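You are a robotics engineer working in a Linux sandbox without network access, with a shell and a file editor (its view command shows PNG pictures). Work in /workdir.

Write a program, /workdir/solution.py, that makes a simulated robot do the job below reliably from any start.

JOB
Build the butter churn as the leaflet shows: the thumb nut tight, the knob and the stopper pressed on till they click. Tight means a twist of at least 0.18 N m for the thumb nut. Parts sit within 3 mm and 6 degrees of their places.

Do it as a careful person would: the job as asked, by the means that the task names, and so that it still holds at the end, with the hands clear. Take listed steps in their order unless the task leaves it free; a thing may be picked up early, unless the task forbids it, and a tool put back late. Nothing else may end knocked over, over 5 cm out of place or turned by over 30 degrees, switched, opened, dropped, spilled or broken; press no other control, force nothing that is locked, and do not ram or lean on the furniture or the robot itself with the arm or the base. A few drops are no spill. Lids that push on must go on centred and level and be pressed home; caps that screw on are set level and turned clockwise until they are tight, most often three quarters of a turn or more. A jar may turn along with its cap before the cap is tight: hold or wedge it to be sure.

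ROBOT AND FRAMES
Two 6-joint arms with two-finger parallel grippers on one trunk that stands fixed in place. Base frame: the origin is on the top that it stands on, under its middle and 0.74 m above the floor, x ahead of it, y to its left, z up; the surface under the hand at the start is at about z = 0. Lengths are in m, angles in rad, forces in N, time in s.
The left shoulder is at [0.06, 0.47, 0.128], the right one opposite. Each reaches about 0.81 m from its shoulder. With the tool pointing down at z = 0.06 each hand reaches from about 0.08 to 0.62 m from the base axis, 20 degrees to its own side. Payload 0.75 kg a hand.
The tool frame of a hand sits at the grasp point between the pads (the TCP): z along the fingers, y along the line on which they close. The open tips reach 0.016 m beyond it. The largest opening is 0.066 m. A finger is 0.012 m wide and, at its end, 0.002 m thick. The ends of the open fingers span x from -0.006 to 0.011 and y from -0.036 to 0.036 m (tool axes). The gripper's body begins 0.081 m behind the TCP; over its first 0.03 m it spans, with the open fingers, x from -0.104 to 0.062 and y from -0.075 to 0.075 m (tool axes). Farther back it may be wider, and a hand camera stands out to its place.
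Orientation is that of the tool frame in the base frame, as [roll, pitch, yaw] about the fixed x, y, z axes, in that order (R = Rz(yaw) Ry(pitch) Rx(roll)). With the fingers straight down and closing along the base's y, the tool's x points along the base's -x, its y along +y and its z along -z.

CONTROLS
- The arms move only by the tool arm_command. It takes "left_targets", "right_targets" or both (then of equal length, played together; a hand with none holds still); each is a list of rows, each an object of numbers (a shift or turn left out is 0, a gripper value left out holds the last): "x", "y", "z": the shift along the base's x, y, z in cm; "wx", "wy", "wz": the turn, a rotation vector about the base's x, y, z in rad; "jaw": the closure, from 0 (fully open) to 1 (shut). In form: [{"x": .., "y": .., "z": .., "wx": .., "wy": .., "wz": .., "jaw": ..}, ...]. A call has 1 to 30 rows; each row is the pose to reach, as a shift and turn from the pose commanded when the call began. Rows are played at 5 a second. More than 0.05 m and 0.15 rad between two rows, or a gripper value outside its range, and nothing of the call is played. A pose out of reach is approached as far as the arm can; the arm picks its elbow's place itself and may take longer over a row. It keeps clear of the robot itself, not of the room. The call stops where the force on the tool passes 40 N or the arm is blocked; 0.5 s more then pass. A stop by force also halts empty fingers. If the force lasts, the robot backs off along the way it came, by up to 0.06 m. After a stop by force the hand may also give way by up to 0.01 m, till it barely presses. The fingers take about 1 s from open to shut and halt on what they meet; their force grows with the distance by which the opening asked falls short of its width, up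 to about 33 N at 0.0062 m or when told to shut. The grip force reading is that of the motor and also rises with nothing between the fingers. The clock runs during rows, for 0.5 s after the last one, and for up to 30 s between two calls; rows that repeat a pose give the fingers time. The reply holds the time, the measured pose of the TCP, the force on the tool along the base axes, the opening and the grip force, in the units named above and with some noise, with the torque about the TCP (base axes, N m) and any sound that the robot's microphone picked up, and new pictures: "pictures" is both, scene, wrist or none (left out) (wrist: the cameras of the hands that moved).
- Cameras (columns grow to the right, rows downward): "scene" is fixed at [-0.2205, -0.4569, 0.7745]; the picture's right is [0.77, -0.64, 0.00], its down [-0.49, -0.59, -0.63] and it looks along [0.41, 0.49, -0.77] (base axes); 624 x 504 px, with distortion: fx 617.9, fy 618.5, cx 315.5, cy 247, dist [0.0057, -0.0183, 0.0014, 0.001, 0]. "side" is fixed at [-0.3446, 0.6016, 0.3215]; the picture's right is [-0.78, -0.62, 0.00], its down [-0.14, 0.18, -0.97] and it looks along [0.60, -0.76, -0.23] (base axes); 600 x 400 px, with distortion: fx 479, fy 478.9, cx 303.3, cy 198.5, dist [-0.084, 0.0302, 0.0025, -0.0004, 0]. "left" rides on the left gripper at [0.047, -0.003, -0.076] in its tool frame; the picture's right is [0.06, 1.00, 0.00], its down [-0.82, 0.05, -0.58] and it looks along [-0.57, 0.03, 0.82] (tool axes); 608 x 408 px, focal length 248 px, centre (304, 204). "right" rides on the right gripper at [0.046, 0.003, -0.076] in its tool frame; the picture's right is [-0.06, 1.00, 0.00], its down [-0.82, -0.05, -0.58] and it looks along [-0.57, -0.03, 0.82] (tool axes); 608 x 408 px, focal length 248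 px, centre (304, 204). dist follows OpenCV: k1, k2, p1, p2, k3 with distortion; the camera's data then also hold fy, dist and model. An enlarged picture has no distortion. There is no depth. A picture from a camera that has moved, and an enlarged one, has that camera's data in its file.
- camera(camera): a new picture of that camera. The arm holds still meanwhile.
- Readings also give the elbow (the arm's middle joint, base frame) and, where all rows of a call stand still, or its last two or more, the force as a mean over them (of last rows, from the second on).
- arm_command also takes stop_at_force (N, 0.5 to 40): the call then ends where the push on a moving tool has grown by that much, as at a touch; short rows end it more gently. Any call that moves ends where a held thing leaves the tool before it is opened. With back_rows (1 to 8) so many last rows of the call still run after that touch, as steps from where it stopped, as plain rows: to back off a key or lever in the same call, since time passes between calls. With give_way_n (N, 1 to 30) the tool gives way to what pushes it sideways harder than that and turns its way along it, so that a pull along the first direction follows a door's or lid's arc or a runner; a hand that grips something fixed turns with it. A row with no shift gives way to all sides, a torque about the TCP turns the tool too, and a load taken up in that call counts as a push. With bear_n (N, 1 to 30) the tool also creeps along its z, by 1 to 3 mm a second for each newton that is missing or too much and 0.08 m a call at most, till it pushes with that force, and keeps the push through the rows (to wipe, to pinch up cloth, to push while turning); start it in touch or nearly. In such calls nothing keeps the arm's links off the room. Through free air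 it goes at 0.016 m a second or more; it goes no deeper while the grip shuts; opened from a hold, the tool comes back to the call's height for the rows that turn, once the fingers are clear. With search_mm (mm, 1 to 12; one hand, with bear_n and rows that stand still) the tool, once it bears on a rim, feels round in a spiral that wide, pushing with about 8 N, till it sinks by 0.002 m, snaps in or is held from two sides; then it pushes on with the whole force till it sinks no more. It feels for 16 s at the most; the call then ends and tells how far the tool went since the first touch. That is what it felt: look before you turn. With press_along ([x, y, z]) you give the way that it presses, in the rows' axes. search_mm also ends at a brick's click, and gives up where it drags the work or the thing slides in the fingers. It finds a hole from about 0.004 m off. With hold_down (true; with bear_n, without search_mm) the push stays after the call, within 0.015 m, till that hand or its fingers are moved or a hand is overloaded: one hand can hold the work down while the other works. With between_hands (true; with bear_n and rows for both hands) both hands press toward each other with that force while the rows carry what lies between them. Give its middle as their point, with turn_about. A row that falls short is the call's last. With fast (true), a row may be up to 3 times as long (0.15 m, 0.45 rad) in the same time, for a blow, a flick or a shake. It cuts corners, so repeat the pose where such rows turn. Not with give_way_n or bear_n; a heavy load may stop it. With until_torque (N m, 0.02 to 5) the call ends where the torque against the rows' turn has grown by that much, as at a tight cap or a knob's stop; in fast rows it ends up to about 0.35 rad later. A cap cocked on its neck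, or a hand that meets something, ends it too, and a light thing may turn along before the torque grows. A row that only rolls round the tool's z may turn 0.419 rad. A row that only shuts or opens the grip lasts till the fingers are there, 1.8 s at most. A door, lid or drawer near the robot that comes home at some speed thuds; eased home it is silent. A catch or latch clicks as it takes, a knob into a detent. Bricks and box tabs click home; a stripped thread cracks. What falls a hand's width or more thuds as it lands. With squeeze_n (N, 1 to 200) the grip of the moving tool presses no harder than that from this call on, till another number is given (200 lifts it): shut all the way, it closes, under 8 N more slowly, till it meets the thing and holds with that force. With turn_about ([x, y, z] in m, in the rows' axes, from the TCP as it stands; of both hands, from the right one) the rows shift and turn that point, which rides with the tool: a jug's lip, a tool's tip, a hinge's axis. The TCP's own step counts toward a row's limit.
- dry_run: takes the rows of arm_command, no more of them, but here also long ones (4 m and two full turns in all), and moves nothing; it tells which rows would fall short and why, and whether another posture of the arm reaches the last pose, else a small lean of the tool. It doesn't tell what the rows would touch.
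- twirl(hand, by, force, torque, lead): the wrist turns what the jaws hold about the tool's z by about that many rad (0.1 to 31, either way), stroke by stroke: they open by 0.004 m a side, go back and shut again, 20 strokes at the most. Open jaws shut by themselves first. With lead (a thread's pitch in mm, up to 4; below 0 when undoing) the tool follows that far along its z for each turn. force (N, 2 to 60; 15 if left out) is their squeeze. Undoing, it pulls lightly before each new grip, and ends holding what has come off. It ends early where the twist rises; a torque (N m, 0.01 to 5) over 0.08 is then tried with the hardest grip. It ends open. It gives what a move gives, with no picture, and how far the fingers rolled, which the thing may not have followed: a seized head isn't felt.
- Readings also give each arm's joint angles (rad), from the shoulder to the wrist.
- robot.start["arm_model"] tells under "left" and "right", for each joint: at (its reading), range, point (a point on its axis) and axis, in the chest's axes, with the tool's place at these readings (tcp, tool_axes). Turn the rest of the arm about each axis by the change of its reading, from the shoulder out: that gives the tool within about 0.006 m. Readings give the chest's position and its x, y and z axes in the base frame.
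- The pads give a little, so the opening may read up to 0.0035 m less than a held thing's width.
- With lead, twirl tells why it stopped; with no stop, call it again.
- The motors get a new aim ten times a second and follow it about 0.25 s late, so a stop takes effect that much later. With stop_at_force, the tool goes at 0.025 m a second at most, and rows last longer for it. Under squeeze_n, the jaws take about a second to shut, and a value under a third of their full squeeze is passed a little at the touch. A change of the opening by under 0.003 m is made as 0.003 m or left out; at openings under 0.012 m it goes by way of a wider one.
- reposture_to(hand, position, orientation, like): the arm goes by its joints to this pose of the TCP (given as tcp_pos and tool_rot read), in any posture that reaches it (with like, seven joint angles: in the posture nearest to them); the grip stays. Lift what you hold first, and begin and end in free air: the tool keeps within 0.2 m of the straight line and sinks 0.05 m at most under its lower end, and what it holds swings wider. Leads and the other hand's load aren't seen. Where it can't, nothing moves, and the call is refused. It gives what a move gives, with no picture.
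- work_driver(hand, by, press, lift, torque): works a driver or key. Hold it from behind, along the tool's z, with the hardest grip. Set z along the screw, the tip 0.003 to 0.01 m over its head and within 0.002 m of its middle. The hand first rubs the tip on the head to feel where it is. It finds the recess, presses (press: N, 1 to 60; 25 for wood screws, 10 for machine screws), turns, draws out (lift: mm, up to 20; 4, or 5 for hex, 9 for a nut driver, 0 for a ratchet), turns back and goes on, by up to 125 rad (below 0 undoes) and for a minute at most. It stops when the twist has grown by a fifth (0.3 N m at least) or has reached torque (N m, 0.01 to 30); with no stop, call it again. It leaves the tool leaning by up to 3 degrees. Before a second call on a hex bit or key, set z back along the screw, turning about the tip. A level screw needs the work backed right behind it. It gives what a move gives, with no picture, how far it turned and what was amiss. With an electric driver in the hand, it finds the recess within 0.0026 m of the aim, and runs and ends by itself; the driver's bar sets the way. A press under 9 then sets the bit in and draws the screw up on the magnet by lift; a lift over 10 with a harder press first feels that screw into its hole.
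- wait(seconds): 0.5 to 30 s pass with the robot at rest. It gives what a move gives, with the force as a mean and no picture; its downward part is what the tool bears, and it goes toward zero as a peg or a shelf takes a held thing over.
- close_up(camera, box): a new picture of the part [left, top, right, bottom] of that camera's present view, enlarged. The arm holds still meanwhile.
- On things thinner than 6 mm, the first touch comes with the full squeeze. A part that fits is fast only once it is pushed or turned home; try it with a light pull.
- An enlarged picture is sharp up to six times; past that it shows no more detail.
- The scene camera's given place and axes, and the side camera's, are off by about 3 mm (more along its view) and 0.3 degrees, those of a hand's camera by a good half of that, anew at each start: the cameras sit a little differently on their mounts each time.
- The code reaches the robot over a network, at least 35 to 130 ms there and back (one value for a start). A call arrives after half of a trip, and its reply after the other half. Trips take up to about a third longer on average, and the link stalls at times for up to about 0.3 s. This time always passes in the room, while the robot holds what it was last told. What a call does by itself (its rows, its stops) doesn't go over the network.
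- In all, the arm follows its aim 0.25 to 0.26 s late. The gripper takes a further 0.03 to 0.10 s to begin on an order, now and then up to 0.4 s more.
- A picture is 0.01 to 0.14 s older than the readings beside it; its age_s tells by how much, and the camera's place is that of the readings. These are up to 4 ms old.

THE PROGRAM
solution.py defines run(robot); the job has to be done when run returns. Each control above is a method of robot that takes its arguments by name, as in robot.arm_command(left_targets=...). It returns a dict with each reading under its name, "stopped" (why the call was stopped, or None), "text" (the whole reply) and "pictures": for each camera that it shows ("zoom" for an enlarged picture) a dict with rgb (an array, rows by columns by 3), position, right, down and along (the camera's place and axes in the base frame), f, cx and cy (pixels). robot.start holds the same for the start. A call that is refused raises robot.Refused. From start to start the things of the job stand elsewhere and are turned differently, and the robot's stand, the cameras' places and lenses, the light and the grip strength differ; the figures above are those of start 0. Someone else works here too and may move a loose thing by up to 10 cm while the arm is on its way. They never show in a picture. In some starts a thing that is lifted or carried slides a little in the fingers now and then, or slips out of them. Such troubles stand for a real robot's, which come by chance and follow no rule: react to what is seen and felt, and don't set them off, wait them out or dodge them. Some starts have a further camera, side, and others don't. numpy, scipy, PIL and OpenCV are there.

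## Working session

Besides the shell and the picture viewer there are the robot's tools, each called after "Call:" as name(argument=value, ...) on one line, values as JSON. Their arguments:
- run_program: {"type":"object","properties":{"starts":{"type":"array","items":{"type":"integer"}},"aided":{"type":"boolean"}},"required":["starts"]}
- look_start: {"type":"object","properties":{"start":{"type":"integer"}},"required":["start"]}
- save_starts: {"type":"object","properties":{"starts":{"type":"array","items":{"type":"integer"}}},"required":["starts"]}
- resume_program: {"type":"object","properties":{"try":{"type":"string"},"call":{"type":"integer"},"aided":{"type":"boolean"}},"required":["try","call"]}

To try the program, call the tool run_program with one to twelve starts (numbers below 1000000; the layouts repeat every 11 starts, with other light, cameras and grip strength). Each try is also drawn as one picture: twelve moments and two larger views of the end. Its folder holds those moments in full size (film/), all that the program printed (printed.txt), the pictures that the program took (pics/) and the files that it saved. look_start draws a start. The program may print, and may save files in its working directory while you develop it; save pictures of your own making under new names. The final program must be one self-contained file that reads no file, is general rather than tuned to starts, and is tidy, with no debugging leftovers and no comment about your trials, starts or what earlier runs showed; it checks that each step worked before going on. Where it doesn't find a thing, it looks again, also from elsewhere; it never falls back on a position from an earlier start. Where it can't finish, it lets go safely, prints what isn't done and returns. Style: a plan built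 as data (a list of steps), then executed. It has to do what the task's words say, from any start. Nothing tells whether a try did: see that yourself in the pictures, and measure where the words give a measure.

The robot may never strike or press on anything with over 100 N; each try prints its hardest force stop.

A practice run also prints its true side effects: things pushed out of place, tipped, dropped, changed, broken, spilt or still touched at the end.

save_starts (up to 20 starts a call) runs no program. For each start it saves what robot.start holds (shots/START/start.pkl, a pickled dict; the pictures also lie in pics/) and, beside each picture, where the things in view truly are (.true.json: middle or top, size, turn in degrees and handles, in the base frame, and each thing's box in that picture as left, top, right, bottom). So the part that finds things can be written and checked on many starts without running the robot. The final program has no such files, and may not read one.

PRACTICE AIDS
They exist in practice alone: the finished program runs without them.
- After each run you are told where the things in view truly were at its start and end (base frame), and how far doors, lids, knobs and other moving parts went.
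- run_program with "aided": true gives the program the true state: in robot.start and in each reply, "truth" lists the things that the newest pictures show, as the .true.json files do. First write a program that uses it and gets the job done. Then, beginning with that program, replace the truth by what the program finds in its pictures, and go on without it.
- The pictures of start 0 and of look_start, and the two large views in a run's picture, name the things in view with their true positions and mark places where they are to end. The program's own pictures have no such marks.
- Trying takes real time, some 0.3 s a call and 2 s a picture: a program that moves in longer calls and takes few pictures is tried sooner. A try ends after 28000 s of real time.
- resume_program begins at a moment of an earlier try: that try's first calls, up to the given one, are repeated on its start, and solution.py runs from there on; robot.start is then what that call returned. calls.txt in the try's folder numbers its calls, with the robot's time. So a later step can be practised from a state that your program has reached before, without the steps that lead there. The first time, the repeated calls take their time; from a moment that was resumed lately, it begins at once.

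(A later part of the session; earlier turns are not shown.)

```bash
cd /workdir && ls && cat mk.sh && wc -l src/*
```

```text
cal1.py
cal2.py
cal3.py
cal4.py
debug.txt
dev.py
devtail.py
explib.py
explink.py
fing.py
geo.py
j2.py
j3.py
j4.py
jl.py
mk.sh
mock.py
pics
runs
sheet.py
shots
show.py
solution.py
src
start0
t1.py
t2.py
t3.py
t4.py
t5.py
t6.py
tc.py
tune.py
v
#!/bin/bash
cd /workdir; cat src/*.py > solution.py; if [ "$1" != final ]; then cat devtail.py >> solution.py; echo "$1" >> solution.py; fi; python3 -c "exec(open('solution.py').read())" && wc -l solution.py
   82 src/a_head.py
  253 src/b_arm.py
  122 src/c_shapes.py
   49 src/d_parts.py
  252 src/e_vision.py
  128 src/f_hand.py
   74 src/g_plan.py
  185 src/h_bench.py
  393 src/i_build.py
 1538 total
```

```bash
cd /workdir && cat src/a_head.py src/b_arm.py
```

```text
import itertools
from dataclasses import dataclass

import numpy as np
import cv2
from scipy.spatial.transform import Rotation

MM = 1e-3
DEG = np.pi / 180
UP = np.array([0.0, 0.0, 1.0])


# ---------------------------------------------------------------- rigid motions

def turn(vector):
    return Rotation.from_rotvec(vector).as_matrix()


def turn_vector(matrix):
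    return Rotation.from_matrix(matrix).as_rotvec()


def pose(position=(0, 0, 0), rotation=None):
    matrix = np.eye(4)
    matrix[:3, 3] = position
    if rotation is not None:
        matrix[:3, :3] = rotation
    return matrix


def inverse(matrix):
    return pose(-matrix[:3, :3].T @ matrix[:3, 3], matrix[:3, :3].T)


def apply(matrix, points):
    return np.asarray(points, float) @ matrix[:3, :3].T + matrix[:3, 3]


def shifted(matrix, shift):
    return pose(shift) @ matrix


def spun(matrix, angle):
    return matrix @ pose(rotation=turn(UP * angle))


def unit(vector):
    return vector / (np.linalg.norm(vector, axis=-1, keepdims=True) + 1e-12)


def wrap(angle, period=2 * np.pi):
    return (angle + period / 2) % period - period / 2


def swing(source, goal):
    """The shortest rotation that takes one direction to another."""
    axis = np.cross(source, goal)
    return turn(unit(axis) * np.arctan2(np.linalg.norm(axis), source @ goal))


def heading(matrix):
    return np.arctan2(matrix[1, 0], matrix[0, 0])


def upright(matrix, pivot):
    """The same pose, tipped about one of its points till its z axis is vertical."""
    return pose(apply(matrix, pivot), swing(matrix[:3, 2], UP) @ matrix[:3, :3]) @ pose(-pivot)


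def tipped(matrix, pivot, point, shift):
    """The same pose, tipped about one of its points so that another goes by a shift."""
    lever = matrix[:3, :3] @ (point - pivot)
    return pose(apply(matrix, pivot), swing(lever, lever + shift) @ matrix[:3, :3]) @ pose(-pivot)


def hand_rotation(yaw, lean=0.0, sway=0.0):
    """Fingers down, turned about the vertical, leant about the line on which they close and swayed along it."""
    return turn(UP * yaw) @ turn([-sway, 0, 0]) @ turn([0, lean, 0]) @ np.diag([-1.0, 1.0, -1.0])


def yaw_of(tool):
    return np.arctan2(-tool[0, 1], tool[1, 1])


# ---------------------------------------------------------------- arms

JOINTS = [0, 1, 3, 4, 5, 6]
HALF_DEADBAND = np.array([3.5, 17.0, 5.0, 4.0, 5.5, 6.0]) * 1e-3
WAIST_LIMIT = 1.315
WIDEST = 66 * MM


class Setback(Exception):
    """A step didn't go as it should; it may be tried again."""


class Link:
    """The robot with its newest readings and the sounds heard so far."""

    def __init__(self, robot):
        self.robot, self.reading, self.sounds = robot, robot.start, []

    def call(self, name, **arguments):
        try:
            reply = getattr(self.robot, name)(**arguments)
        except self.robot.Refused as refusal:
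            raise Setback(f"{name} was refused: {refusal}") from None
        if "left_tcp_pos" in reply:
            self.reading = reply
        if "heard" in reply:
            self.sounds.append(str(reply["heard"]))
        return reply


class Chain:
    """Kinematics of one arm."""

    def __init__(self, start, side):
        model = start["arm_model"][side]
        chest = pose(start["chest position"], Rotation.from_matrix(np.array(start["chest axes"]).T).as_matrix())
        self.zero = np.array(model["at"])[JOINTS]
        self.limits = np.array(model["range"])[JOINTS]
        self.limits[0, 1] = WAIST_LIMIT
        self.points = apply(chest, np.array(model["point"])[JOINTS])
        self.axes = unit(np.array(model["axis"])[JOINTS] @ chest[:3, :3].T)
        self.tool = chest @ pose(model["tcp"], Rotation.from_matrix(np.array(model["tool_axes"]).T).as_matrix())

    def forward(self, joints, jacobian=False):
        turns = turn(self.axes * (joints - self.zero)[:, None])
        carried, axes, points = np.eye(4), np.zeros((6, 3)), np.zeros((6, 3))
        for j, (point, rotation) in enumerate(zip(self.points, turns)):
            axes[j], points[j] = carried[:3, :3] @ self.axes[j], apply(carried, point)
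            carried = carried @ pose(point - rotation @ point, rotation)
        tool = carried @ self.tool
        return (tool, np.vstack([np.cross(axes, tool[:3, 3] - points).T, axes.T])) if jacobian else tool

    def joint_point(self, joints, index):
        point = self.points[index]
        for j in reversed(range(index)):
            point = self.points[j] + turn(self.axes[j] * (joints[j] - self.zero[j])) @ (point - self.points[j])
        return point

    def solve(self, goal, joints):
        """Joint angles near the given ones that reach the goal, or None."""
        joints = np.array(joints, float)
        for _ in range(40):
            tool, jacobian = self.forward(joints, True)
            error = np.r_[goal[:3, 3] - tool[:3, 3], turn_vector(goal[:3, :3] @ tool[:3, :3].T)]
            if np.abs(error).max() < 1e-5:
                return joints
            step = np.linalg.solve(jacobian.T @ jacobian + 1e-7 * np.eye(6), jacobian.T @ error)
            joints += step * min(1.0, 0.4 / np.abs(step).max())
        return None

    def upright_posture(self, goal):
        """Joint angles with the elbow up and the wrist bent down that come near the goal."""
        joints = np.array([1.0, 0.1, 2.0, 0.0, 1.0, 0.0])
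        joints[5] = heading(inverse(self.forward(joints)) @ goal) * np.sign(self.axes[5] @ self.tool[:3, 2])
        return joints


class Arm:
    """Moves one arm. Its true joint angles are the read ones plus offsets. Each joint's command leads its goal
    by that joint's friction band, whose middle and width are learnt on the way."""

    def __init__(self, link, side):
        self.link, self.side = link, side
        self.chain = Chain(link.robot.start, side)
        self.offsets = np.zeros(6)
        self.band = np.stack([np.zeros(6), HALF_DEADBAND], 1)
        self.band_doubt = np.array([np.diag([0.01, 0.25 * half]) ** 2 for half in HALF_DEADBAND])
        self.joints = self.command = self.read_joints()

    def read(self, name):
        return self.link.reading[f"{self.side}_{name}"]

    def read_joints(self):
        """The joint angles, made finer by the tool's read pose."""
        joints = np.array(self.read("joint angles"))[JOINTS]
        finer = self.chain.solve(pose(self.read("tcp_pos"), Rotation.from_euler("xyz", self.read("tool_rot")).as_matrix()), joints)
        return joints if finer is None or np.abs(finer - joints).max() > 0.004 else finer

    def call(self, name, **arguments):
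        reply = self.link.call(name, **arguments)
        self.joints = self.read_joints()
        return reply

    @property
    def pose(self):
        return self.chain.forward(self.joints + self.offsets)

    @property
    def opening(self):
        return self.read("grip_width")

    def solve(self, goal, near=None, margin=0.0):
        """Read joint angles that truly bring the tool to the goal, or None."""
        joints = self.chain.solve(goal, self.chain.upright_posture(goal) if near is None else near + self.offsets)
        if joints is None:
            return None
        joints = joints - self.offsets
        if near is None:
            joints = wrap(joints)
        low, high = self.chain.limits.T
        return joints if ((joints > low + margin) & (joints < high - margin)).all() else None

    @staticmethod
    def strain(joints):
        """A cost that grows as the waist nears its limit or the elbow straightens."""
        return 30 * max(joints[0] - WAIST_LIMIT + 0.07, 0) + 5 * max(0.65 - joints[2], 0)

    def rows(self, commands, jaw=None):
        origin = self.chain.forward(self.command)
        rows = []
        for command in commands:
            goal = self.chain.forward(command)
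            values = np.r_[100 * (goal[:3, 3] - origin[:3, 3]), turn_vector(goal[:3, :3] @ origin[:3, :3].T)]
            rows.append(dict(zip(("x", "y", "z", "wx", "wy", "wz"), values.tolist())))
            if jaw is not None:
                rows[-1]["jaw"] = float(jaw)
        return rows

    def send(self, commands, opening=None, **options):
        """Plays joint commands; tells whether they were played to their end."""
        jaw = None if opening is None else np.clip(1 - opening / WIDEST, 0, 1)
        reply = self.call("arm_command", **{f"{self.side}_targets": self.rows(commands, jaw)}, **options)
        if reply["stopped"] or "out of reach" in reply["text"] or "bear_n" in options:
            self.forget_command()
        else:
            self.command = np.array(commands[-1])
        return not reply["stopped"] and "out of reach" not in reply["text"]

    def forget_command(self):
        self.command = self.joints
        self.band[:, 0] = 0
        self.band_doubt[:, 0, 0] += 0.015 ** 2

    def follow(self, path, opening=None, learn=True, **options):
        """Goes through a list of read joint angles."""
        steps = np.diff(np.vstack([self.joints, path]), axis=0)
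        travel = np.abs(steps).sum(0)
        signs = np.sign(steps) * (travel > 1.0e-3)
        commands = np.array(path) + self.band[:, 0] + self.band[:, 1] * signs
        for first in range(0, len(commands), 30):
            if not self.send(commands[first:first + 30], opening, **options):
                return False
        if learn:
            self.learn_band(signs[-1], travel)
        return True

    def learn_band(self, signs, travel):
        lead = self.command - self.joints
        for j in np.flatnonzero(signs):
            doubt = self.band_doubt[j]
            doubt += np.diag([0.001 + 0.04 * min(travel.max(), 0.8), 0.0003 + 0.002 * min(travel[j], 0.4)]) ** 2
            row = np.array([1.0, signs[j]])
            gain = doubt @ row / (row @ doubt @ row + 0.0018 ** 2)
            self.band[j] += gain * (lead[j] - row @ self.band[j])
            doubt -= np.outer(gain, row @ doubt)
        self.band[:, 1] = np.clip(self.band[:, 1], 0.3 * HALF_DEADBAND, 2.0 * HALF_DEADBAND)

    @staticmethod
    def shares(length, ease=True):
        """How far along each row lies, on a way that is so many full rows long."""
        count = int(np.ceil(max(length, 1e-3)))
        shares = np.arange(1, count + 1) / count
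        return np.r_[0.3 / count, shares[:-1], 1 - 0.3 / count, 1] if ease else shares

    def line(self, goal, stride, joints=None):
        """Joint angles along the straight line to a pose."""
        joints = self.joints if joints is None else joints
        origin = self.chain.forward(joints + self.offsets)
        shift = goal[:3, 3] - origin[:3, 3]
        spin = turn_vector(goal[:3, :3] @ origin[:3, :3].T)
        length = max(np.linalg.norm(shift) / stride, np.linalg.norm(spin) / 0.06)
        path = []
        for share in self.shares(length, np.linalg.norm(shift) > 12 * MM):
            joints = self.solve(pose(origin[:3, 3] + share * shift, turn(share * spin) @ origin[:3, :3]), joints, -0.005)
            if joints is None:
                raise Setback(f"the {self.side} arm can't reach {np.round(goal[:3, 3], 3)}")
            path.append(joints)
        return path

    def arc(self, start, end):
        """Joint angles along the way on which all joints turn evenly."""
        jacobians = [self.chain.forward(start + share * (end - start), True)[1] for share in (0, 0.5, 1)]
        speeds = np.abs(np.linalg.norm((np.array(jacobians) @ (end - start)).reshape(3, 2, 3), axis=2)).max(0)
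        return [start + share * (end - start) for share in self.shares(max(speeds[0] / 0.03, speeds[1] / 0.11))]

    def permits(self, path):
        """Whether the robot itself finds the whole path within reach."""
        rows = self.rows(path[(len(path) - 1) % 3::3][-30:])
        return "every row is in reach" in self.link.call("dry_run", **{f"{self.side}_targets": rows})["text"]

    def move(self, goal, stride=20 * MM, **options):
        if not self.follow(self.line(goal, stride), **options):
            raise Setback(f"the {self.side} arm was stopped: {self.link.reading['stopped']}")

    def slopes(self, point):
        """How a point of the tool moves, and how the tool turns, with each joint."""
        tool, jacobian = self.chain.forward(self.joints + self.offsets, True)
        return np.vstack([jacobian[:3] + np.cross(jacobian[3:].T, tool[:3, :3] @ point).T, jacobian[3:]])

    def miss(self, point, goal):
        """The shift in x and y and the turn about z that would be left, were the shoulder alone to bring
        a point of the tool to the height that it has in the goal."""
        error = np.r_[apply(goal, point) - apply(self.pose, point), turn_vector(goal[:3, :3] @ self.pose[:3, :3].T)]
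        drop = self.slopes(point)[:, 1]
        return (error - drop * error[2] / drop[2])[[0, 1, 5]]

    def shake(self, command, size, stride, fading, count):
        """Lets the wrist swing ever less about a command, going round by stride in each row."""
        phases = stride * np.arange(count) + 45 * DEG
        swings = size * fading ** np.arange(count)[:, None] * np.c_[np.zeros((count, 3)), np.cos(phases), np.sin(phases), 0 * phases]
        return self.send(list(command + swings) + [command])

    def trim(self, point, goal, tolerance):
        """Takes out the miss with the wrist alone, shaking it so that it doesn't stick."""
        for _ in range(3):
            miss = self.miss(point, goal)
            miss[2] *= abs(miss[2]) > 2 * DEG
            if np.linalg.norm(miss[:2]) < tolerance and not miss[2]:
                return
            step = np.linalg.solve(self.slopes(point)[[0, 1, 5], 3:], miss)
            step *= min(1, 0.05 / np.abs(step[:2]).max())
            if self.shake(self.joints + self.band[:, 0] + np.r_[0, 0, 0, step], 0.023, np.pi, 0.8, 9):
                self.band[:, 0] = self.command - self.joints

    def dip(self, depth, stride=3 * MM, **options):
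        """Goes down with the shoulder alone, so that the other joints stay as they were trimmed."""
        step = -depth / self.slopes(np.zeros(3))[2, 1] * np.eye(6)[1]
        return self.follow([self.joints + share * step for share in self.shares(abs(depth) / stride, False)], **options)

    def grip(self, opening, squeeze=None):
        self.send([self.command] * 2, opening, **({} if squeeze is None else {"squeeze_n": squeeze}))
```

```bash
cd /workdir && cat src/c_shapes.py src/d_parts.py src/e_vision.py
```

```text
# ---------------------------------------------------------------- shapes (in mm, foot at z = 0)

def hexagon(across_flats, first=30):
    angles = (np.arange(6) * 60 + first) * DEG
    return np.stack([np.cos(angles), np.sin(angles)], 1) * across_flats / np.sqrt(3)


def bar(start, end, width, angle=0.0):
    corners = np.array([[start, -width / 2], [end, -width / 2], [end, width / 2], [start, width / 2]])
    return corners @ turn(UP * angle)[:2, :2].T


def disc(radius, x=0.0, y=0.0):
    angles = np.arange(24) * 15 * DEG
    return np.stack([x + radius * np.cos(angles), y + radius * np.sin(angles)], 1)


class Shape:
    """A turned body, given by its outline in (radius, height), with upright prisms added and cut out.
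    face holds the height and the radii of the circles by which it is best picked out from above; colour its
    ranges of hue, saturation and value; period the angle after which it repeats, if it isn't round."""

    GRID = 0.1 * MM

    def __init__(self, outline, face, colour=None, prisms=(), holes=(), period=None):
        self.outline = np.array(outline, float) * MM
        self.prisms = [(np.array(p) * MM, low * MM, high * MM) for p, low, high in prisms]
        self.holes = [(np.array(p) * MM, low * MM, high * MM) for p, low, high in holes]
        self.face, self.face_radii = UP * face[0] * MM, np.array(face[1:]) * MM
        self.colour, self.period = colour, period
        self.height = max([self.outline[:, 1].max()] + [high for _, _, high in self.prisms])
        self.radius = max([self.outline[:, 0].max()] + [np.linalg.norm(p, axis=1).max() for p, _, _ in self.prisms])
        section = np.zeros((int(self.height / self.GRID) + 8, int(self.radius / self.GRID) + 8), np.uint8)
        cv2.fillPoly(section, [np.round(self.outline / self.GRID + [0, 3]).astype(np.int32)], 1)
        self.section = cv2.erode(section, np.ones((5, 5), np.uint8)).astype(bool)
        self.spacing = float(np.clip(self.radius / 22, 0.5 * MM, 2 * MM))
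        self.creases = self.find_creases()

    @staticmethod
    def stroke(start, end, spacing):
        count = max(1, round(np.linalg.norm(end - start) / spacing))
        shares = (np.arange(count)[:, None] + 0.5) / count
        return np.hstack([start + shares * (end - start), np.tile(unit(end - start), (count, 1))])

    def find_creases(self):
        """Points and directions along all the sharp edges."""
        runs = unit(np.roll(self.outline, -1, 0) - self.outline)
        edges = []
        for (radius, z), out, back in zip(self.outline, runs, np.roll(runs, 1, 0)):
            if radius > 0 and back[0] * out[1] - back[1] * out[0] > np.sin(20 * DEG):
                angles = np.linspace(0, 2 * np.pi, max(48, int(2 * np.pi * radius / self.spacing)), endpoint=False)
                c, s = np.cos(angles), np.sin(angles)
                edges.append(np.stack([radius * c, radius * s, z + 0 * c, -s, c, 0 * c], 1))
        for corners, low, high in self.prisms + self.holes:
            for a, b in zip(corners, np.roll(corners, -1, 0)):
                edges += [self.stroke(np.r_[a, z], np.r_[b, z], min(self.spacing, 0.7 * MM)) for z in (low, high)]
                if len(corners) <= 6:
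                    edges.append(self.stroke(np.r_[a, low], np.r_[a, high], max(self.spacing, (high - low) / 30)))
        edges = np.vstack(edges)
        return edges[~self.contains(edges[:, :3])]

    def contours(self, eye):
        """Points and directions along the lines where the turned body curves out of sight."""
        edges = [np.zeros((0, 6))]
        for a, b in zip(self.outline, np.roll(self.outline, -1, 0)):
            outward, upward = unit(np.array([b[1] - a[1], a[0] - b[0]]))
            if outward < 0.3:
                continue
            cosine = (outward * a[0] - upward * (eye[2] - a[1])) / (outward * np.hypot(*eye[:2]) + 1e-12)
            if abs(cosine) < 1:
                for angle in np.arctan2(eye[1], eye[0]) + np.array([-1, 1]) * np.arccos(cosine):
                    ends = [np.array([r * np.cos(angle), r * np.sin(angle), z]) for r, z in (a, b)]
                    edges.append(self.stroke(*ends, self.spacing / max(0.3, np.hypot(*unit(eye)[:2]))))
        return np.vstack(edges)

    @staticmethod
    def in_prism(points, corners, low, high, margin):
        sides = np.roll(corners, -1, 0) - corners
        normals = unit(np.stack([sides[:, 1], -sides[:, 0]], 1))
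        inside = (points[:, 2] > low - margin) & (points[:, 2] < high + margin)
        inside[inside] = (points[inside, :2] @ normals.T < (corners * normals).sum(1) + margin).all(1)
        return inside

    def contains(self, points):
        radii = np.hypot(points[:, 0], points[:, 1])
        near = (radii < self.radius) & (points[:, 2] > 0) & (points[:, 2] < self.height)
        points = points[near]
        inside = self.section[(points[:, 2] / self.GRID + 3.5).astype(int), (radii[near] / self.GRID + 0.5).astype(int)]
        for prism in self.prisms:
            inside |= self.in_prism(points, *prism, -0.15 * MM)
        for hole in self.holes:
            inside &= ~self.in_prism(points, *hole, 0.15 * MM)
        near[near] = inside
        return near

    def hides(self, points, eye):
        """Which of the points this body hides from the eye, both in its own frame."""
        rays = unit(eye - points)
        rise = np.where(np.abs(rays[:, 2]) < 0.05, 0.05, rays[:, 2])
        ends = np.sort((np.array([0, self.height]) - points[:, 2:]) / rise[:, None], 1)
        closest = -(points[:, :2] * rays[:, :2]).sum(1) / ((rays[:, :2] ** 2).sum(1) + 1e-9)
        chord = self.radius / (np.hypot(rays[:, 0], rays[:, 1]) + 1e-9)
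        first = np.maximum(np.maximum(ends[:, 0], closest - chord), 0)
        last = np.maximum(np.minimum(ends[:, 1], closest + chord), first)
        depths = first[:, None] + (last - first)[:, None] * np.linspace(0.02, 1, 70) ** 1.6
        probes = points[:, None] + depths[..., None] * rays[:, None]
        return self.contains(probes.reshape(-1, 3)).reshape(len(points), -1).any(1)

    def edges(self, eye):
        edges = np.vstack([self.creases, self.contours(eye)])
        return edges[~self.hides(edges[:, :3], eye)]

    def likeness(self, rgb):
        """Which of these colours could be this body's."""
        hue, saturation, value = np.moveaxis(cv2.cvtColor(np.float32(rgb) / 255, cv2.COLOR_RGB2HSV), -1, 0)
        if self.colour is None:
            return np.ones_like(hue)
        (first, last), (palest, fullest), (darkest, brightest) = self.colour
        return np.float32(((hue - first) % 360 <= last - first) & (saturation >= palest) & (saturation <= fullest)
                          & (value >= darkest) & (value <= brightest))


def ring(bore, radius, height, outer=0.6, inner=0.5):
    return [(bore + inner, 0), (radius - outer, 0), (radius, outer), (radius, height - outer), (radius - outer, height),
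            (bore + inner, height), (bore, height - inner), (bore, inner)]


GREY = ((0, 360), (0, 0.25), (0.15, 1))
SHAPES = {
    "pot": Shape([(0, 0), (70, 0), (70, 11.5), (67, 14.5), (52, 14.5), (52, 110), (52.25, 115.6), (50.1, 115.6),
                  (50.1, 18), (10.6, 18), (10.6, 36), (6.2, 36), (5.2, 35), (5.2, 18), (0, 18)], (115.6, 52.25, 50.1)),
    "shaft": Shape([(0, 18), (10, 18), (10, 22), (3, 22), (3, 153), (2, 154), (0, 154)], (125,), GREY,
                   [(hexagon(12), 22, 125), (hexagon(8), 125, 136)], period=60 * DEG),
    "dasher": Shape([(0, 0), (13.1, 0), (13.1, 23), (12.1, 24), (0, 24)], (23.5, 13, 6.7), ((22, 52), (0.15, 0.68), (0.2, 1)),
                    [(bar(12, 37, 5.5, k * 60 * DEG), 0, 12.5) for k in range(6)], [(hexagon(12.8), 0, 24)], 60 * DEG),
    "spacer": Shape(ring(7.3, 12, 14), (14, 11.9, 7.4), ((190, 245), (0.28, 1), (0.08, 1))),
    "lid": Shape([(10.4, 0), (47, 0), (49, 2), (49, 9), (56, 9), (56, 15), (54, 17), (17, 17), (17, 26.8), (15.8, 28),
                  (11.4, 28), (10.4, 27)], (15, 56), ((8, 36), (0.3, 0.9), (0.12, 1)),
                 holes=[(disc(9.2, 34.6), 0, 17)], period=360 * DEG),
    "bush": Shape([(7.3, 0), (8.9, 0), (9.9, 1), (9.9, 12), (15, 12), (15, 19.4), (14.4, 20), (7.3, 20)], (20, 15, 7.3),
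                  ((0, 360), (0, 0.25), (0.3, 1))),
    "stopper": Shape([(0, 0), (7, 0), (8.5, 1.5), (8.5, 10), (12, 10), (12, 22.5), (10.5, 24), (0, 24)], (22.5, 12),
                     ((100, 150), (0.33, 1), (0.08, 1))),
    "crank": Shape([(0, 0), (12, 0), (12, 11.4), (11.4, 12), (0, 12)], (12, 12, 4.5), ((-15, 14), (0.42, 1), (0.12, 1)),
                   [([(7, -7.4), (58.5, -7.4), (61.7, -6.1), (63, -2.9), (63, 2.9), (61.7, 6.1), (58.5, 7.4), (7, 7.4)], 2, 10),
                    (disc(3, 55), 10, 23.5)], [(hexagon(8.5, 0), 0, 12)], 360 * DEG),
    "washer": Shape(ring(3.5, 11, 3, 0.5), (2.7, 11, 3.7), GREY),
    "nut": Shape([(3.3, 0), (7.6, 0), (7.6, 4), (14.4, 4), (14.4, 15), (3.3, 15)], (15, 14.4, 3.3),
                 ((32, 58), (0.5, 1), (0.15, 1))),
    "knob": Shape([(0, 0), (8.6, 0), (8.6, 7.5), (11.5, 23), (10.6, 30), (8.3, 34), (0, 34)], (27, 11.2),
                  ((0, 360), (0, 0.4), (0, 0.38))),
}


class Fingers:
    """The two fingers at an opening, in the tool's frame: their outline and its sharp stretches."""

    OUTLINE = np.array([(8.3, 0, 16), (-1.3, 0, 16), (-30, 7, -72), (0, 90, -80), (23, 60, -40), (23, 30, -40),
                        (16.5, 21, -26), (8.3, 1.8, 16)]) * MM
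    LINES = np.array([[(8.3, 0, 15.9), (-1.3, 0, 15.9)], [(-1.3, 0, 16), (-22.8, 5.3, -50)],
                      [(8.3, 1.8, 16), (14.5, 15.7, -15)]]) * MM
    face = np.zeros(3)

    def __init__(self, opening):
        self.outlines = [(self.OUTLINE + [0, opening / 2, 0]) * [1, side, 1] for side in (1, -1)]
        self.lines = np.vstack([(self.LINES + [0, opening / 2, 0]) * [1, side, 1] for side in (1, -1)])

    def edges(self, eye):
        return np.vstack([Shape.stroke(start, end, 0.7 * MM) for start, end in self.lines])


# ---------------------------------------------------------------- pictures

class View:
    """A picture with its camera; things are given by their poses in the camera's frame."""

    def __init__(self, picture):
        self.rgb = picture["rgb"]
        axes = np.stack([picture["right"], picture["down"], picture["along"]], 1)
        self.given = pose(picture["position"], Rotation.from_matrix(axes).as_matrix())
        self.focal = np.array([picture["f"], picture.get("fy", picture["f"])])
        self.centre = np.array([picture["cx"], picture["cy"]]) - 0.5
        self.distortion = np.array(picture.get("dist", np.zeros(5)), float)
        self.size = np.array(self.rgb.shape[1::-1])
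        self.free = np.ones(self.rgb.shape[:2], np.uint8)
        self.image = 16 * np.sqrt(self.rgb.astype(np.float32) + 4)
        self.tensor = gradient_tensor(self.image, 0.9)
        self.layer_sets = {}
        self.faint = max(0.7, 2.0 * float(np.sqrt(np.median(self.tensor[..., 0] + self.tensor[..., 2]))))

    def project(self, points):
        flat = points[..., :2] / np.maximum(points[..., 2:], 1e-3)
        if self.distortion.any():
            k1, k2, p1, p2, k3 = self.distortion[:5]
            x, y = np.clip(flat[..., 0], -1.5, 1.5), np.clip(flat[..., 1], -1.5, 1.5)
            r2 = x * x + y * y
            radial = 1 + r2 * (k1 + r2 * (k2 + r2 * k3))
            flat = np.stack([x * radial + 2 * p1 * x * y + p2 * (r2 + 2 * x * x),
                             y * radial + p1 * (r2 + 2 * y * y) + 2 * p2 * x * y], -1)
        return flat * self.focal + self.centre

    def cover(self, outlines):
        """Leaves out what lies behind these outlines."""
        polygons = [np.round(self.project(outline)).astype(np.int32) for outline in outlines]
        for polygon in polygons:
            cv2.fillPoly(self.free, [polygon], 0)
        cv2.polylines(self.free, polygons, True, 0, int(4 + self.focal[0] / 120))

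    def shows(self, pixels):
        inside = ((pixels > 2) & (pixels < self.size - 3)).all(-1)
        cells = np.clip(np.round(pixels), 0, self.size - 1).astype(int)
        return inside & (self.free[cells[..., 1], cells[..., 0]] > 0)

    def sample(self, layer, pixels):
        pixels = pixels.astype(np.float32)
        return cv2.remap(layer, pixels[..., 0], pixels[..., 1], cv2.INTER_LINEAR, borderMode=cv2.BORDER_REPLICATE)

    def edge_strength(self, pixels, normals):
        """The contrast across lines with these normals, less the contrast along them."""
        xx, xy, yy = np.moveaxis(self.sample(self.tensor, pixels), -1, 0)
        across = normals[..., 0] ** 2 * xx + 2 * normals[..., 0] * normals[..., 1] * xy + normals[..., 1] ** 2 * yy
        return np.sqrt(np.maximum(across - 3 * (xx + yy - across), 0))

    def layers(self, size):
        """For each of 18 directions, the clearest edge across it in a square round each pixel, with a border."""
        if size not in self.layer_sets:
            layers = []
            for strength in directed_strengths(self.tensor):
                layer = np.where(self.free > 0, strength / (strength + 2 * self.faint), np.float32(0.25))
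                layers.append(np.pad(cv2.dilate(layer, np.ones((size, size), np.uint8)), 1, constant_values=0.25))
            self.layer_sets[size] = np.array(layers)
        return self.layer_sets[size]


def directed_strengths(tensor):
    xx, xy, yy = np.moveaxis(tensor, -1, 0)
    for angle in np.arange(18) * 10 * DEG:
        across = np.float32(np.cos(angle) ** 2 * xx + np.sin(2 * angle) * xy + np.sin(angle) ** 2 * yy)
        yield np.sqrt(np.maximum(across - 3 * (xx + yy - across), 0))


def gradient_tensor(image, blur):
    smooth = cv2.GaussianBlur(image, (0, 0), blur)
    dx, dy = (cv2.Scharr(smooth, cv2.CV_32F, *order) / 32 for order in ((1, 0), (0, 1)))
    return np.stack([(dx * dx).mean(-1), (dx * dy).mean(-1), (dy * dy).mean(-1)], -1)


def visible_edges(shape, placed, blinds=()):
    """The edges of a shape that the camera can see past the blinds, a list of (shape, pose)."""
    edges = shape.edges(inverse(placed)[:3, 3])
    for blind, where in blinds:
        if len(edges):
            edges = edges[~blind.hides(apply(inverse(where) @ placed, edges[:, :3]), inverse(where)[:3, 3])]
    return edges


def trace(view, edges, placed):
    """Pixels and normals of the edges in a view, and which of them it shows."""
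    points = apply(placed, edges[:, :3])
    pixels = view.project(points)
    along = view.project(points + 1e-4 * edges[:, 3:] @ placed[:3, :3].T) - pixels
    length = np.linalg.norm(along, axis=1) * points[:, 2] / view.focal[0] / 1e-4
    return pixels, unit(along[:, ::-1] * [1, -1]), view.shows(pixels) & (length > 0.15) & (points[:, 2] > 0.01)


def edge_matches(view, edges, placed, pivot, reach):
    """For each edge point the picture's edges along its normal, and how it moves with the pose's six freedoms."""
    pixels, normals, shown = trace(view, edges, placed)
    pixels, normals, points = pixels[shown], normals[shown], edges[shown, :3]
    if len(points) < 8:
        return None
    offsets = np.arange(-np.ceil(reach), np.ceil(reach) + 0.1, 0.5)
    probes = pixels[:, None] + offsets[:, None] * normals[:, None]
    strength = view.edge_strength(probes, normals[:, None]) * view.shows(probes)
    before, middle, after = strength[:, :-2], strength[:, 1:-1], strength[:, 2:]
    peaks = np.where((middle > before) & (middle >= after), middle, 0)
    peaks *= peaks > 0.25 * cv2.dilate(peaks, np.ones((1, 9), np.uint8))
    best = np.argsort(-peaks, 1)[:, :5]
    places = offsets[1:-1] + 0.25 * (before - after) / np.minimum(before - 2 * middle + after, -1e-6)
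    peaks, places = np.take_along_axis(peaks, best, 1), np.take_along_axis(places, best, 1)
    moves = [np.tile(axis, (len(points), 1)) for axis in np.eye(3)] + [np.cross(axis, points - pivot) for axis in np.eye(3)]
    slopes = [((view.project(apply(placed, points + 1e-5 * move)) - pixels) * normals).sum(1) / 1e-5 for move in moves]
    return np.where(peaks > 0, places, 0), peaks ** 2 / (peaks ** 2 + view.faint ** 2), np.stack(slopes, 1)


class Fit:
    """A pose, the share of the shape's edges in view that the picture bears out, their number, and their share of all."""

    def __init__(self, placed, score=0.0, count=0, share=0.0):
        self.pose, self.score, self.count, self.share = placed, score, count, share


def refine(view, shape, guess, doubt, reach=4.0, blinds=(), prior=None, pivot=None):
    """Moves a shape till its edges lie on the picture's. doubt holds the spreads (x, y, z and three turns about
    the pivot) by which it may differ from the prior pose; reach is how many pixels off the guess may be."""
    prior = guess if prior is None else prior
    pivot = shape.face if pivot is None else pivot
    stiffness = np.diag(1 / np.square(doubt))
    millimetre = MM * view.focal[0] / max(apply(guess, pivot)[2], 0.02)
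    finest = max(0.7, 0.1 * millimetre)
    placed = guess
    for lap, spreads in enumerate((np.geomspace(max(reach / 2, 1.7 * finest), 1.7 * finest, 8),
                                   finest * np.array([1.7, 1.4, 1.2, 1.2]), [finest] * 4)):
        if lap < 2:
            edges = visible_edges(shape, placed, blinds)
        matches = edge_matches(view, edges, placed, pivot, 2.5 * spreads[0] + 1)
        if matches is None:
            return Fit(guess)
        places, strengths, slopes = matches
        back = inverse(placed) @ prior
        pull = np.r_[apply(back, pivot) - pivot, turn_vector(back[:3, :3])]
        step = np.zeros(6)
        for spread in spreads:
            weights = strengths * np.exp(-0.5 * ((places - (slopes @ step)[:, None]) / spread) ** 2)
            score = float(weights.max(1).mean())
            weights *= strengths / (weights.sum(1, keepdims=True) + 0.15)
            weights *= min(1.0, 80 / len(places)) / (spread ** 2 + (0.25 * millimetre) ** 2)
            step = np.linalg.solve(slopes.T @ (weights.sum(1)[:, None] * slopes) + stiffness,
                                   slopes.T @ (weights * places).sum(1) + stiffness @ pull)
        placed = placed @ pose(pivot + step[:3], turn(step[3:])) @ pose(-pivot)
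    return Fit(placed, score, len(places), len(places) / len(edges))


def face_matches(view, shape, guess, span, slack, keep):
    """Looks over the plane of a shape's face for its circles and colour, up to span from the guess and slack
    nearer or farther; gives the likeliest poses."""
    middle, radius = apply(guess, shape.face), shape.face_radii[0]
    distance = np.linalg.norm(middle)
    cell = max(min(radius / 22, 0.8 * MM), 0.7 * distance / view.focal[0], span / 280)
    steps = int(slack / distance * radius / cell + 0.5)
    scales = 1 + np.arange(-steps, steps + 1) * cell / radius
    border, half = int(radius * scales[-1] / cell) + 2, int(span / cell)
    ticks = np.arange(-half - border, half + border + 1) * cell
    pixels = view.project(apply(guess, np.stack([*np.meshgrid(ticks, ticks), np.zeros((len(ticks),) * 2)], -1) + shape.face))
    image = view.sample(cv2.GaussianBlur(view.image, (0, 0), max(0.3, 0.4 * cell * view.focal[0] / distance)), pixels)
    shown = cv2.erode(np.float32(view.shows(pixels)), np.ones((3, 3), np.uint8))
    width = 2 * half + 1
    scores = np.zeros((len(scales), width, width), np.float32)
    for angle, strength in zip(np.arange(18) * 10 * DEG, directed_strengths(gradient_tensor(image, 0.8))):
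        layer = np.float32(shown * strength / (strength + 2.5 * view.faint) + 0.12 * (1 - shown))
        spokes = np.outer(np.r_[shape.face_radii, -shape.face_radii], [np.cos(angle), np.sin(angle)]) / cell
        for score, scale in zip(scores, scales):
            for column, row in np.round(spokes * scale).astype(int) + border:
                score += layer[row:row + width, column:column + width]
    band = np.zeros((2 * border + 1,) * 2, np.float32)
    cv2.circle(band, (border, border), int(0.8 * radius / cell), 1.0, 1)
    likeness = cv2.filter2D(shown * shape.likeness(image ** 2 / 256 - 4) + 0.5 * (1 - shown), -1, band / band.sum())
    scores *= 0.1 + likeness[border:-border, border:-border]
    found = []
    for _ in range(keep):
        index, row, column = np.unravel_index(scores.argmax(), scores.shape)
        seen = apply(guess, shape.face + [(column - half) * cell, (row - half) * cell, 0])
        found.append((shifted(guess, seen / scales[index] - middle), shifted(guess, seen - middle)))
        gap = 3 if span < 30 * MM else int(min(radius, 8 * MM) / cell)
        scores[:, max(row - gap, 0):row + gap + 1, max(column - gap, 0):column + gap + 1] = 0
    return found


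def slide(view, shape, placed, span, spin, blinds, keep, hinge=None):
    """Shifts a shape sideways, or tips it about a hinge, and turns it about its axis; gives the best fits."""
    scale = view.focal[0] / max(apply(placed, UP * shape.height)[2], 0.03)
    step = max(min(span / 12, 1.5 * MM), 1.5 / scale, 0.25 * MM)
    layers = view.layers(2 * int(step * scale / 2) + 1)
    ticks = np.arange(-int(span / step), int(span / step) + 1) * step
    shifts = np.stack([*np.meshgrid(ticks, ticks), np.zeros((len(ticks),) * 2)], -1).reshape(-1, 3) @ placed[:3, :3].T
    notch = np.clip(1.3 * step / shape.radius, 1.5 * DEG, 5 * DEG)
    notches = int(min(spin, shape.period / 2) / notch + 0.5) if shape.period else 0
    angles = np.arange(-notches, notches + 1) * notch
    scores = np.zeros((len(angles), len(shifts)))
    for index, angle in enumerate(angles):
        if index % 7 == 0:
            edges = visible_edges(shape, spun(placed, angles[index:index + 7].mean()), blinds)
            edges = edges[::1 + len(edges) // 400]
        _, normals, shown = trace(view, edges, spun(placed, angle))
        levers = 1.0 if hinge is None else (edges[shown, 2, None, None] - hinge[2]) / (shape.face - hinge)[2]
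        pixels = view.project(apply(spun(placed, angle), edges[shown, :3])[:, None] + levers * shifts)
        cells = np.clip(pixels + 1.5, 0, view.size + 1).astype(int)
        bins = np.round(np.arctan2(normals[shown, 1], normals[shown, 0]) / (10 * DEG)).astype(int) % 18
        scores[index] = layers[bins[:, None], cells[..., 1], cells[..., 0]].sum(0) / (shown.sum() + 10)
    scores = scores.reshape(len(angles), len(ticks), len(ticks))
    found = []
    for _ in range(keep):
        index, row, column = np.unravel_index(scores.argmax(), scores.shape)
        shift = shifts[row * len(ticks) + column]
        moved = shifted(placed, shift) if hinge is None else tipped(placed, hinge, shape.face, shift)
        found.append(Fit(spun(moved, angles[index]), scores.max()))
        scores[np.abs(angles - angles[index]) < 4.5 * notch, max(row - 2, 0):row + 3, max(column - 2, 0):column + 3] = 0
    return found


def edge_search(view, shape, guess, span, blinds, keep):
    """Slides a shape over a wide area, tile by tile; gives the likeliest poses."""
    tiles = int(np.ceil(span / (30 * MM)))
    ticks = (2 * np.arange(tiles) + 1 - tiles) * span / tiles
    fits = [fit for x in ticks for y in ticks for fit in slide(view, shape, guess @ pose([x, y, 0]), span / tiles, 0, blinds, 2)]
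    return [fit.pose for fit in sorted(fits, key=lambda fit: -fit.score)[:keep]]


def colour_share(view, shape, placed):
    """How much of what shows of a shape's face has its colour."""
    pixels = view.project(apply(placed, np.c_[disc(0.8 * shape.face_radii[0]), np.zeros(24)] + shape.face))
    shown = view.shows(pixels)
    return shape.likeness(view.sample(view.rgb, pixels[None]))[0, shown].sum() / max(shown.sum(), 6)


def locate(view, shape, guess, span, slack, tilt, spin=0.0, blinds=(), keep=3, hinge=None):
    """Fits of a shape up to span beside the guess, slack above or below it, tilt and spin away, the best first."""
    if span <= 8 * MM:
        starts = [(fit.pose, guess) for fit in slide(view, shape, guess, span, spin, blinds, keep, hinge) + [Fit(guess)]]
    else:
        if len(shape.face_radii):
            starts = [pair for pair in face_matches(view, shape, guess, span, slack, keep) if colour_share(view, shape, pair[0]) > 0.4]
        else:
            starts = [(start, start) for start in edge_search(view, shape, guess, span, blinds, keep)]
        if shape.period:
            starts = [(slide(view, shape, start, 1.5 * MM, spin, blinds, 1)[0].pose, prior) for start, prior in starts]
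    doubt = [span / 2, span / 2, slack / 2, tilt, tilt, np.clip(spin / 2, 0.005, 0.1)]
    lever = 0.5 * shape.height * tilt + slack * shape.radius / guess[2, 3]
    fits = [refine(view, shape, start, doubt, 4 + view.focal[0] * lever / start[2, 3], blinds, pose(prior[:3, 3], start[:3, :3]))
            for start, prior in starts]
    return sorted(fits, key=lambda fit: -fit.score)
```

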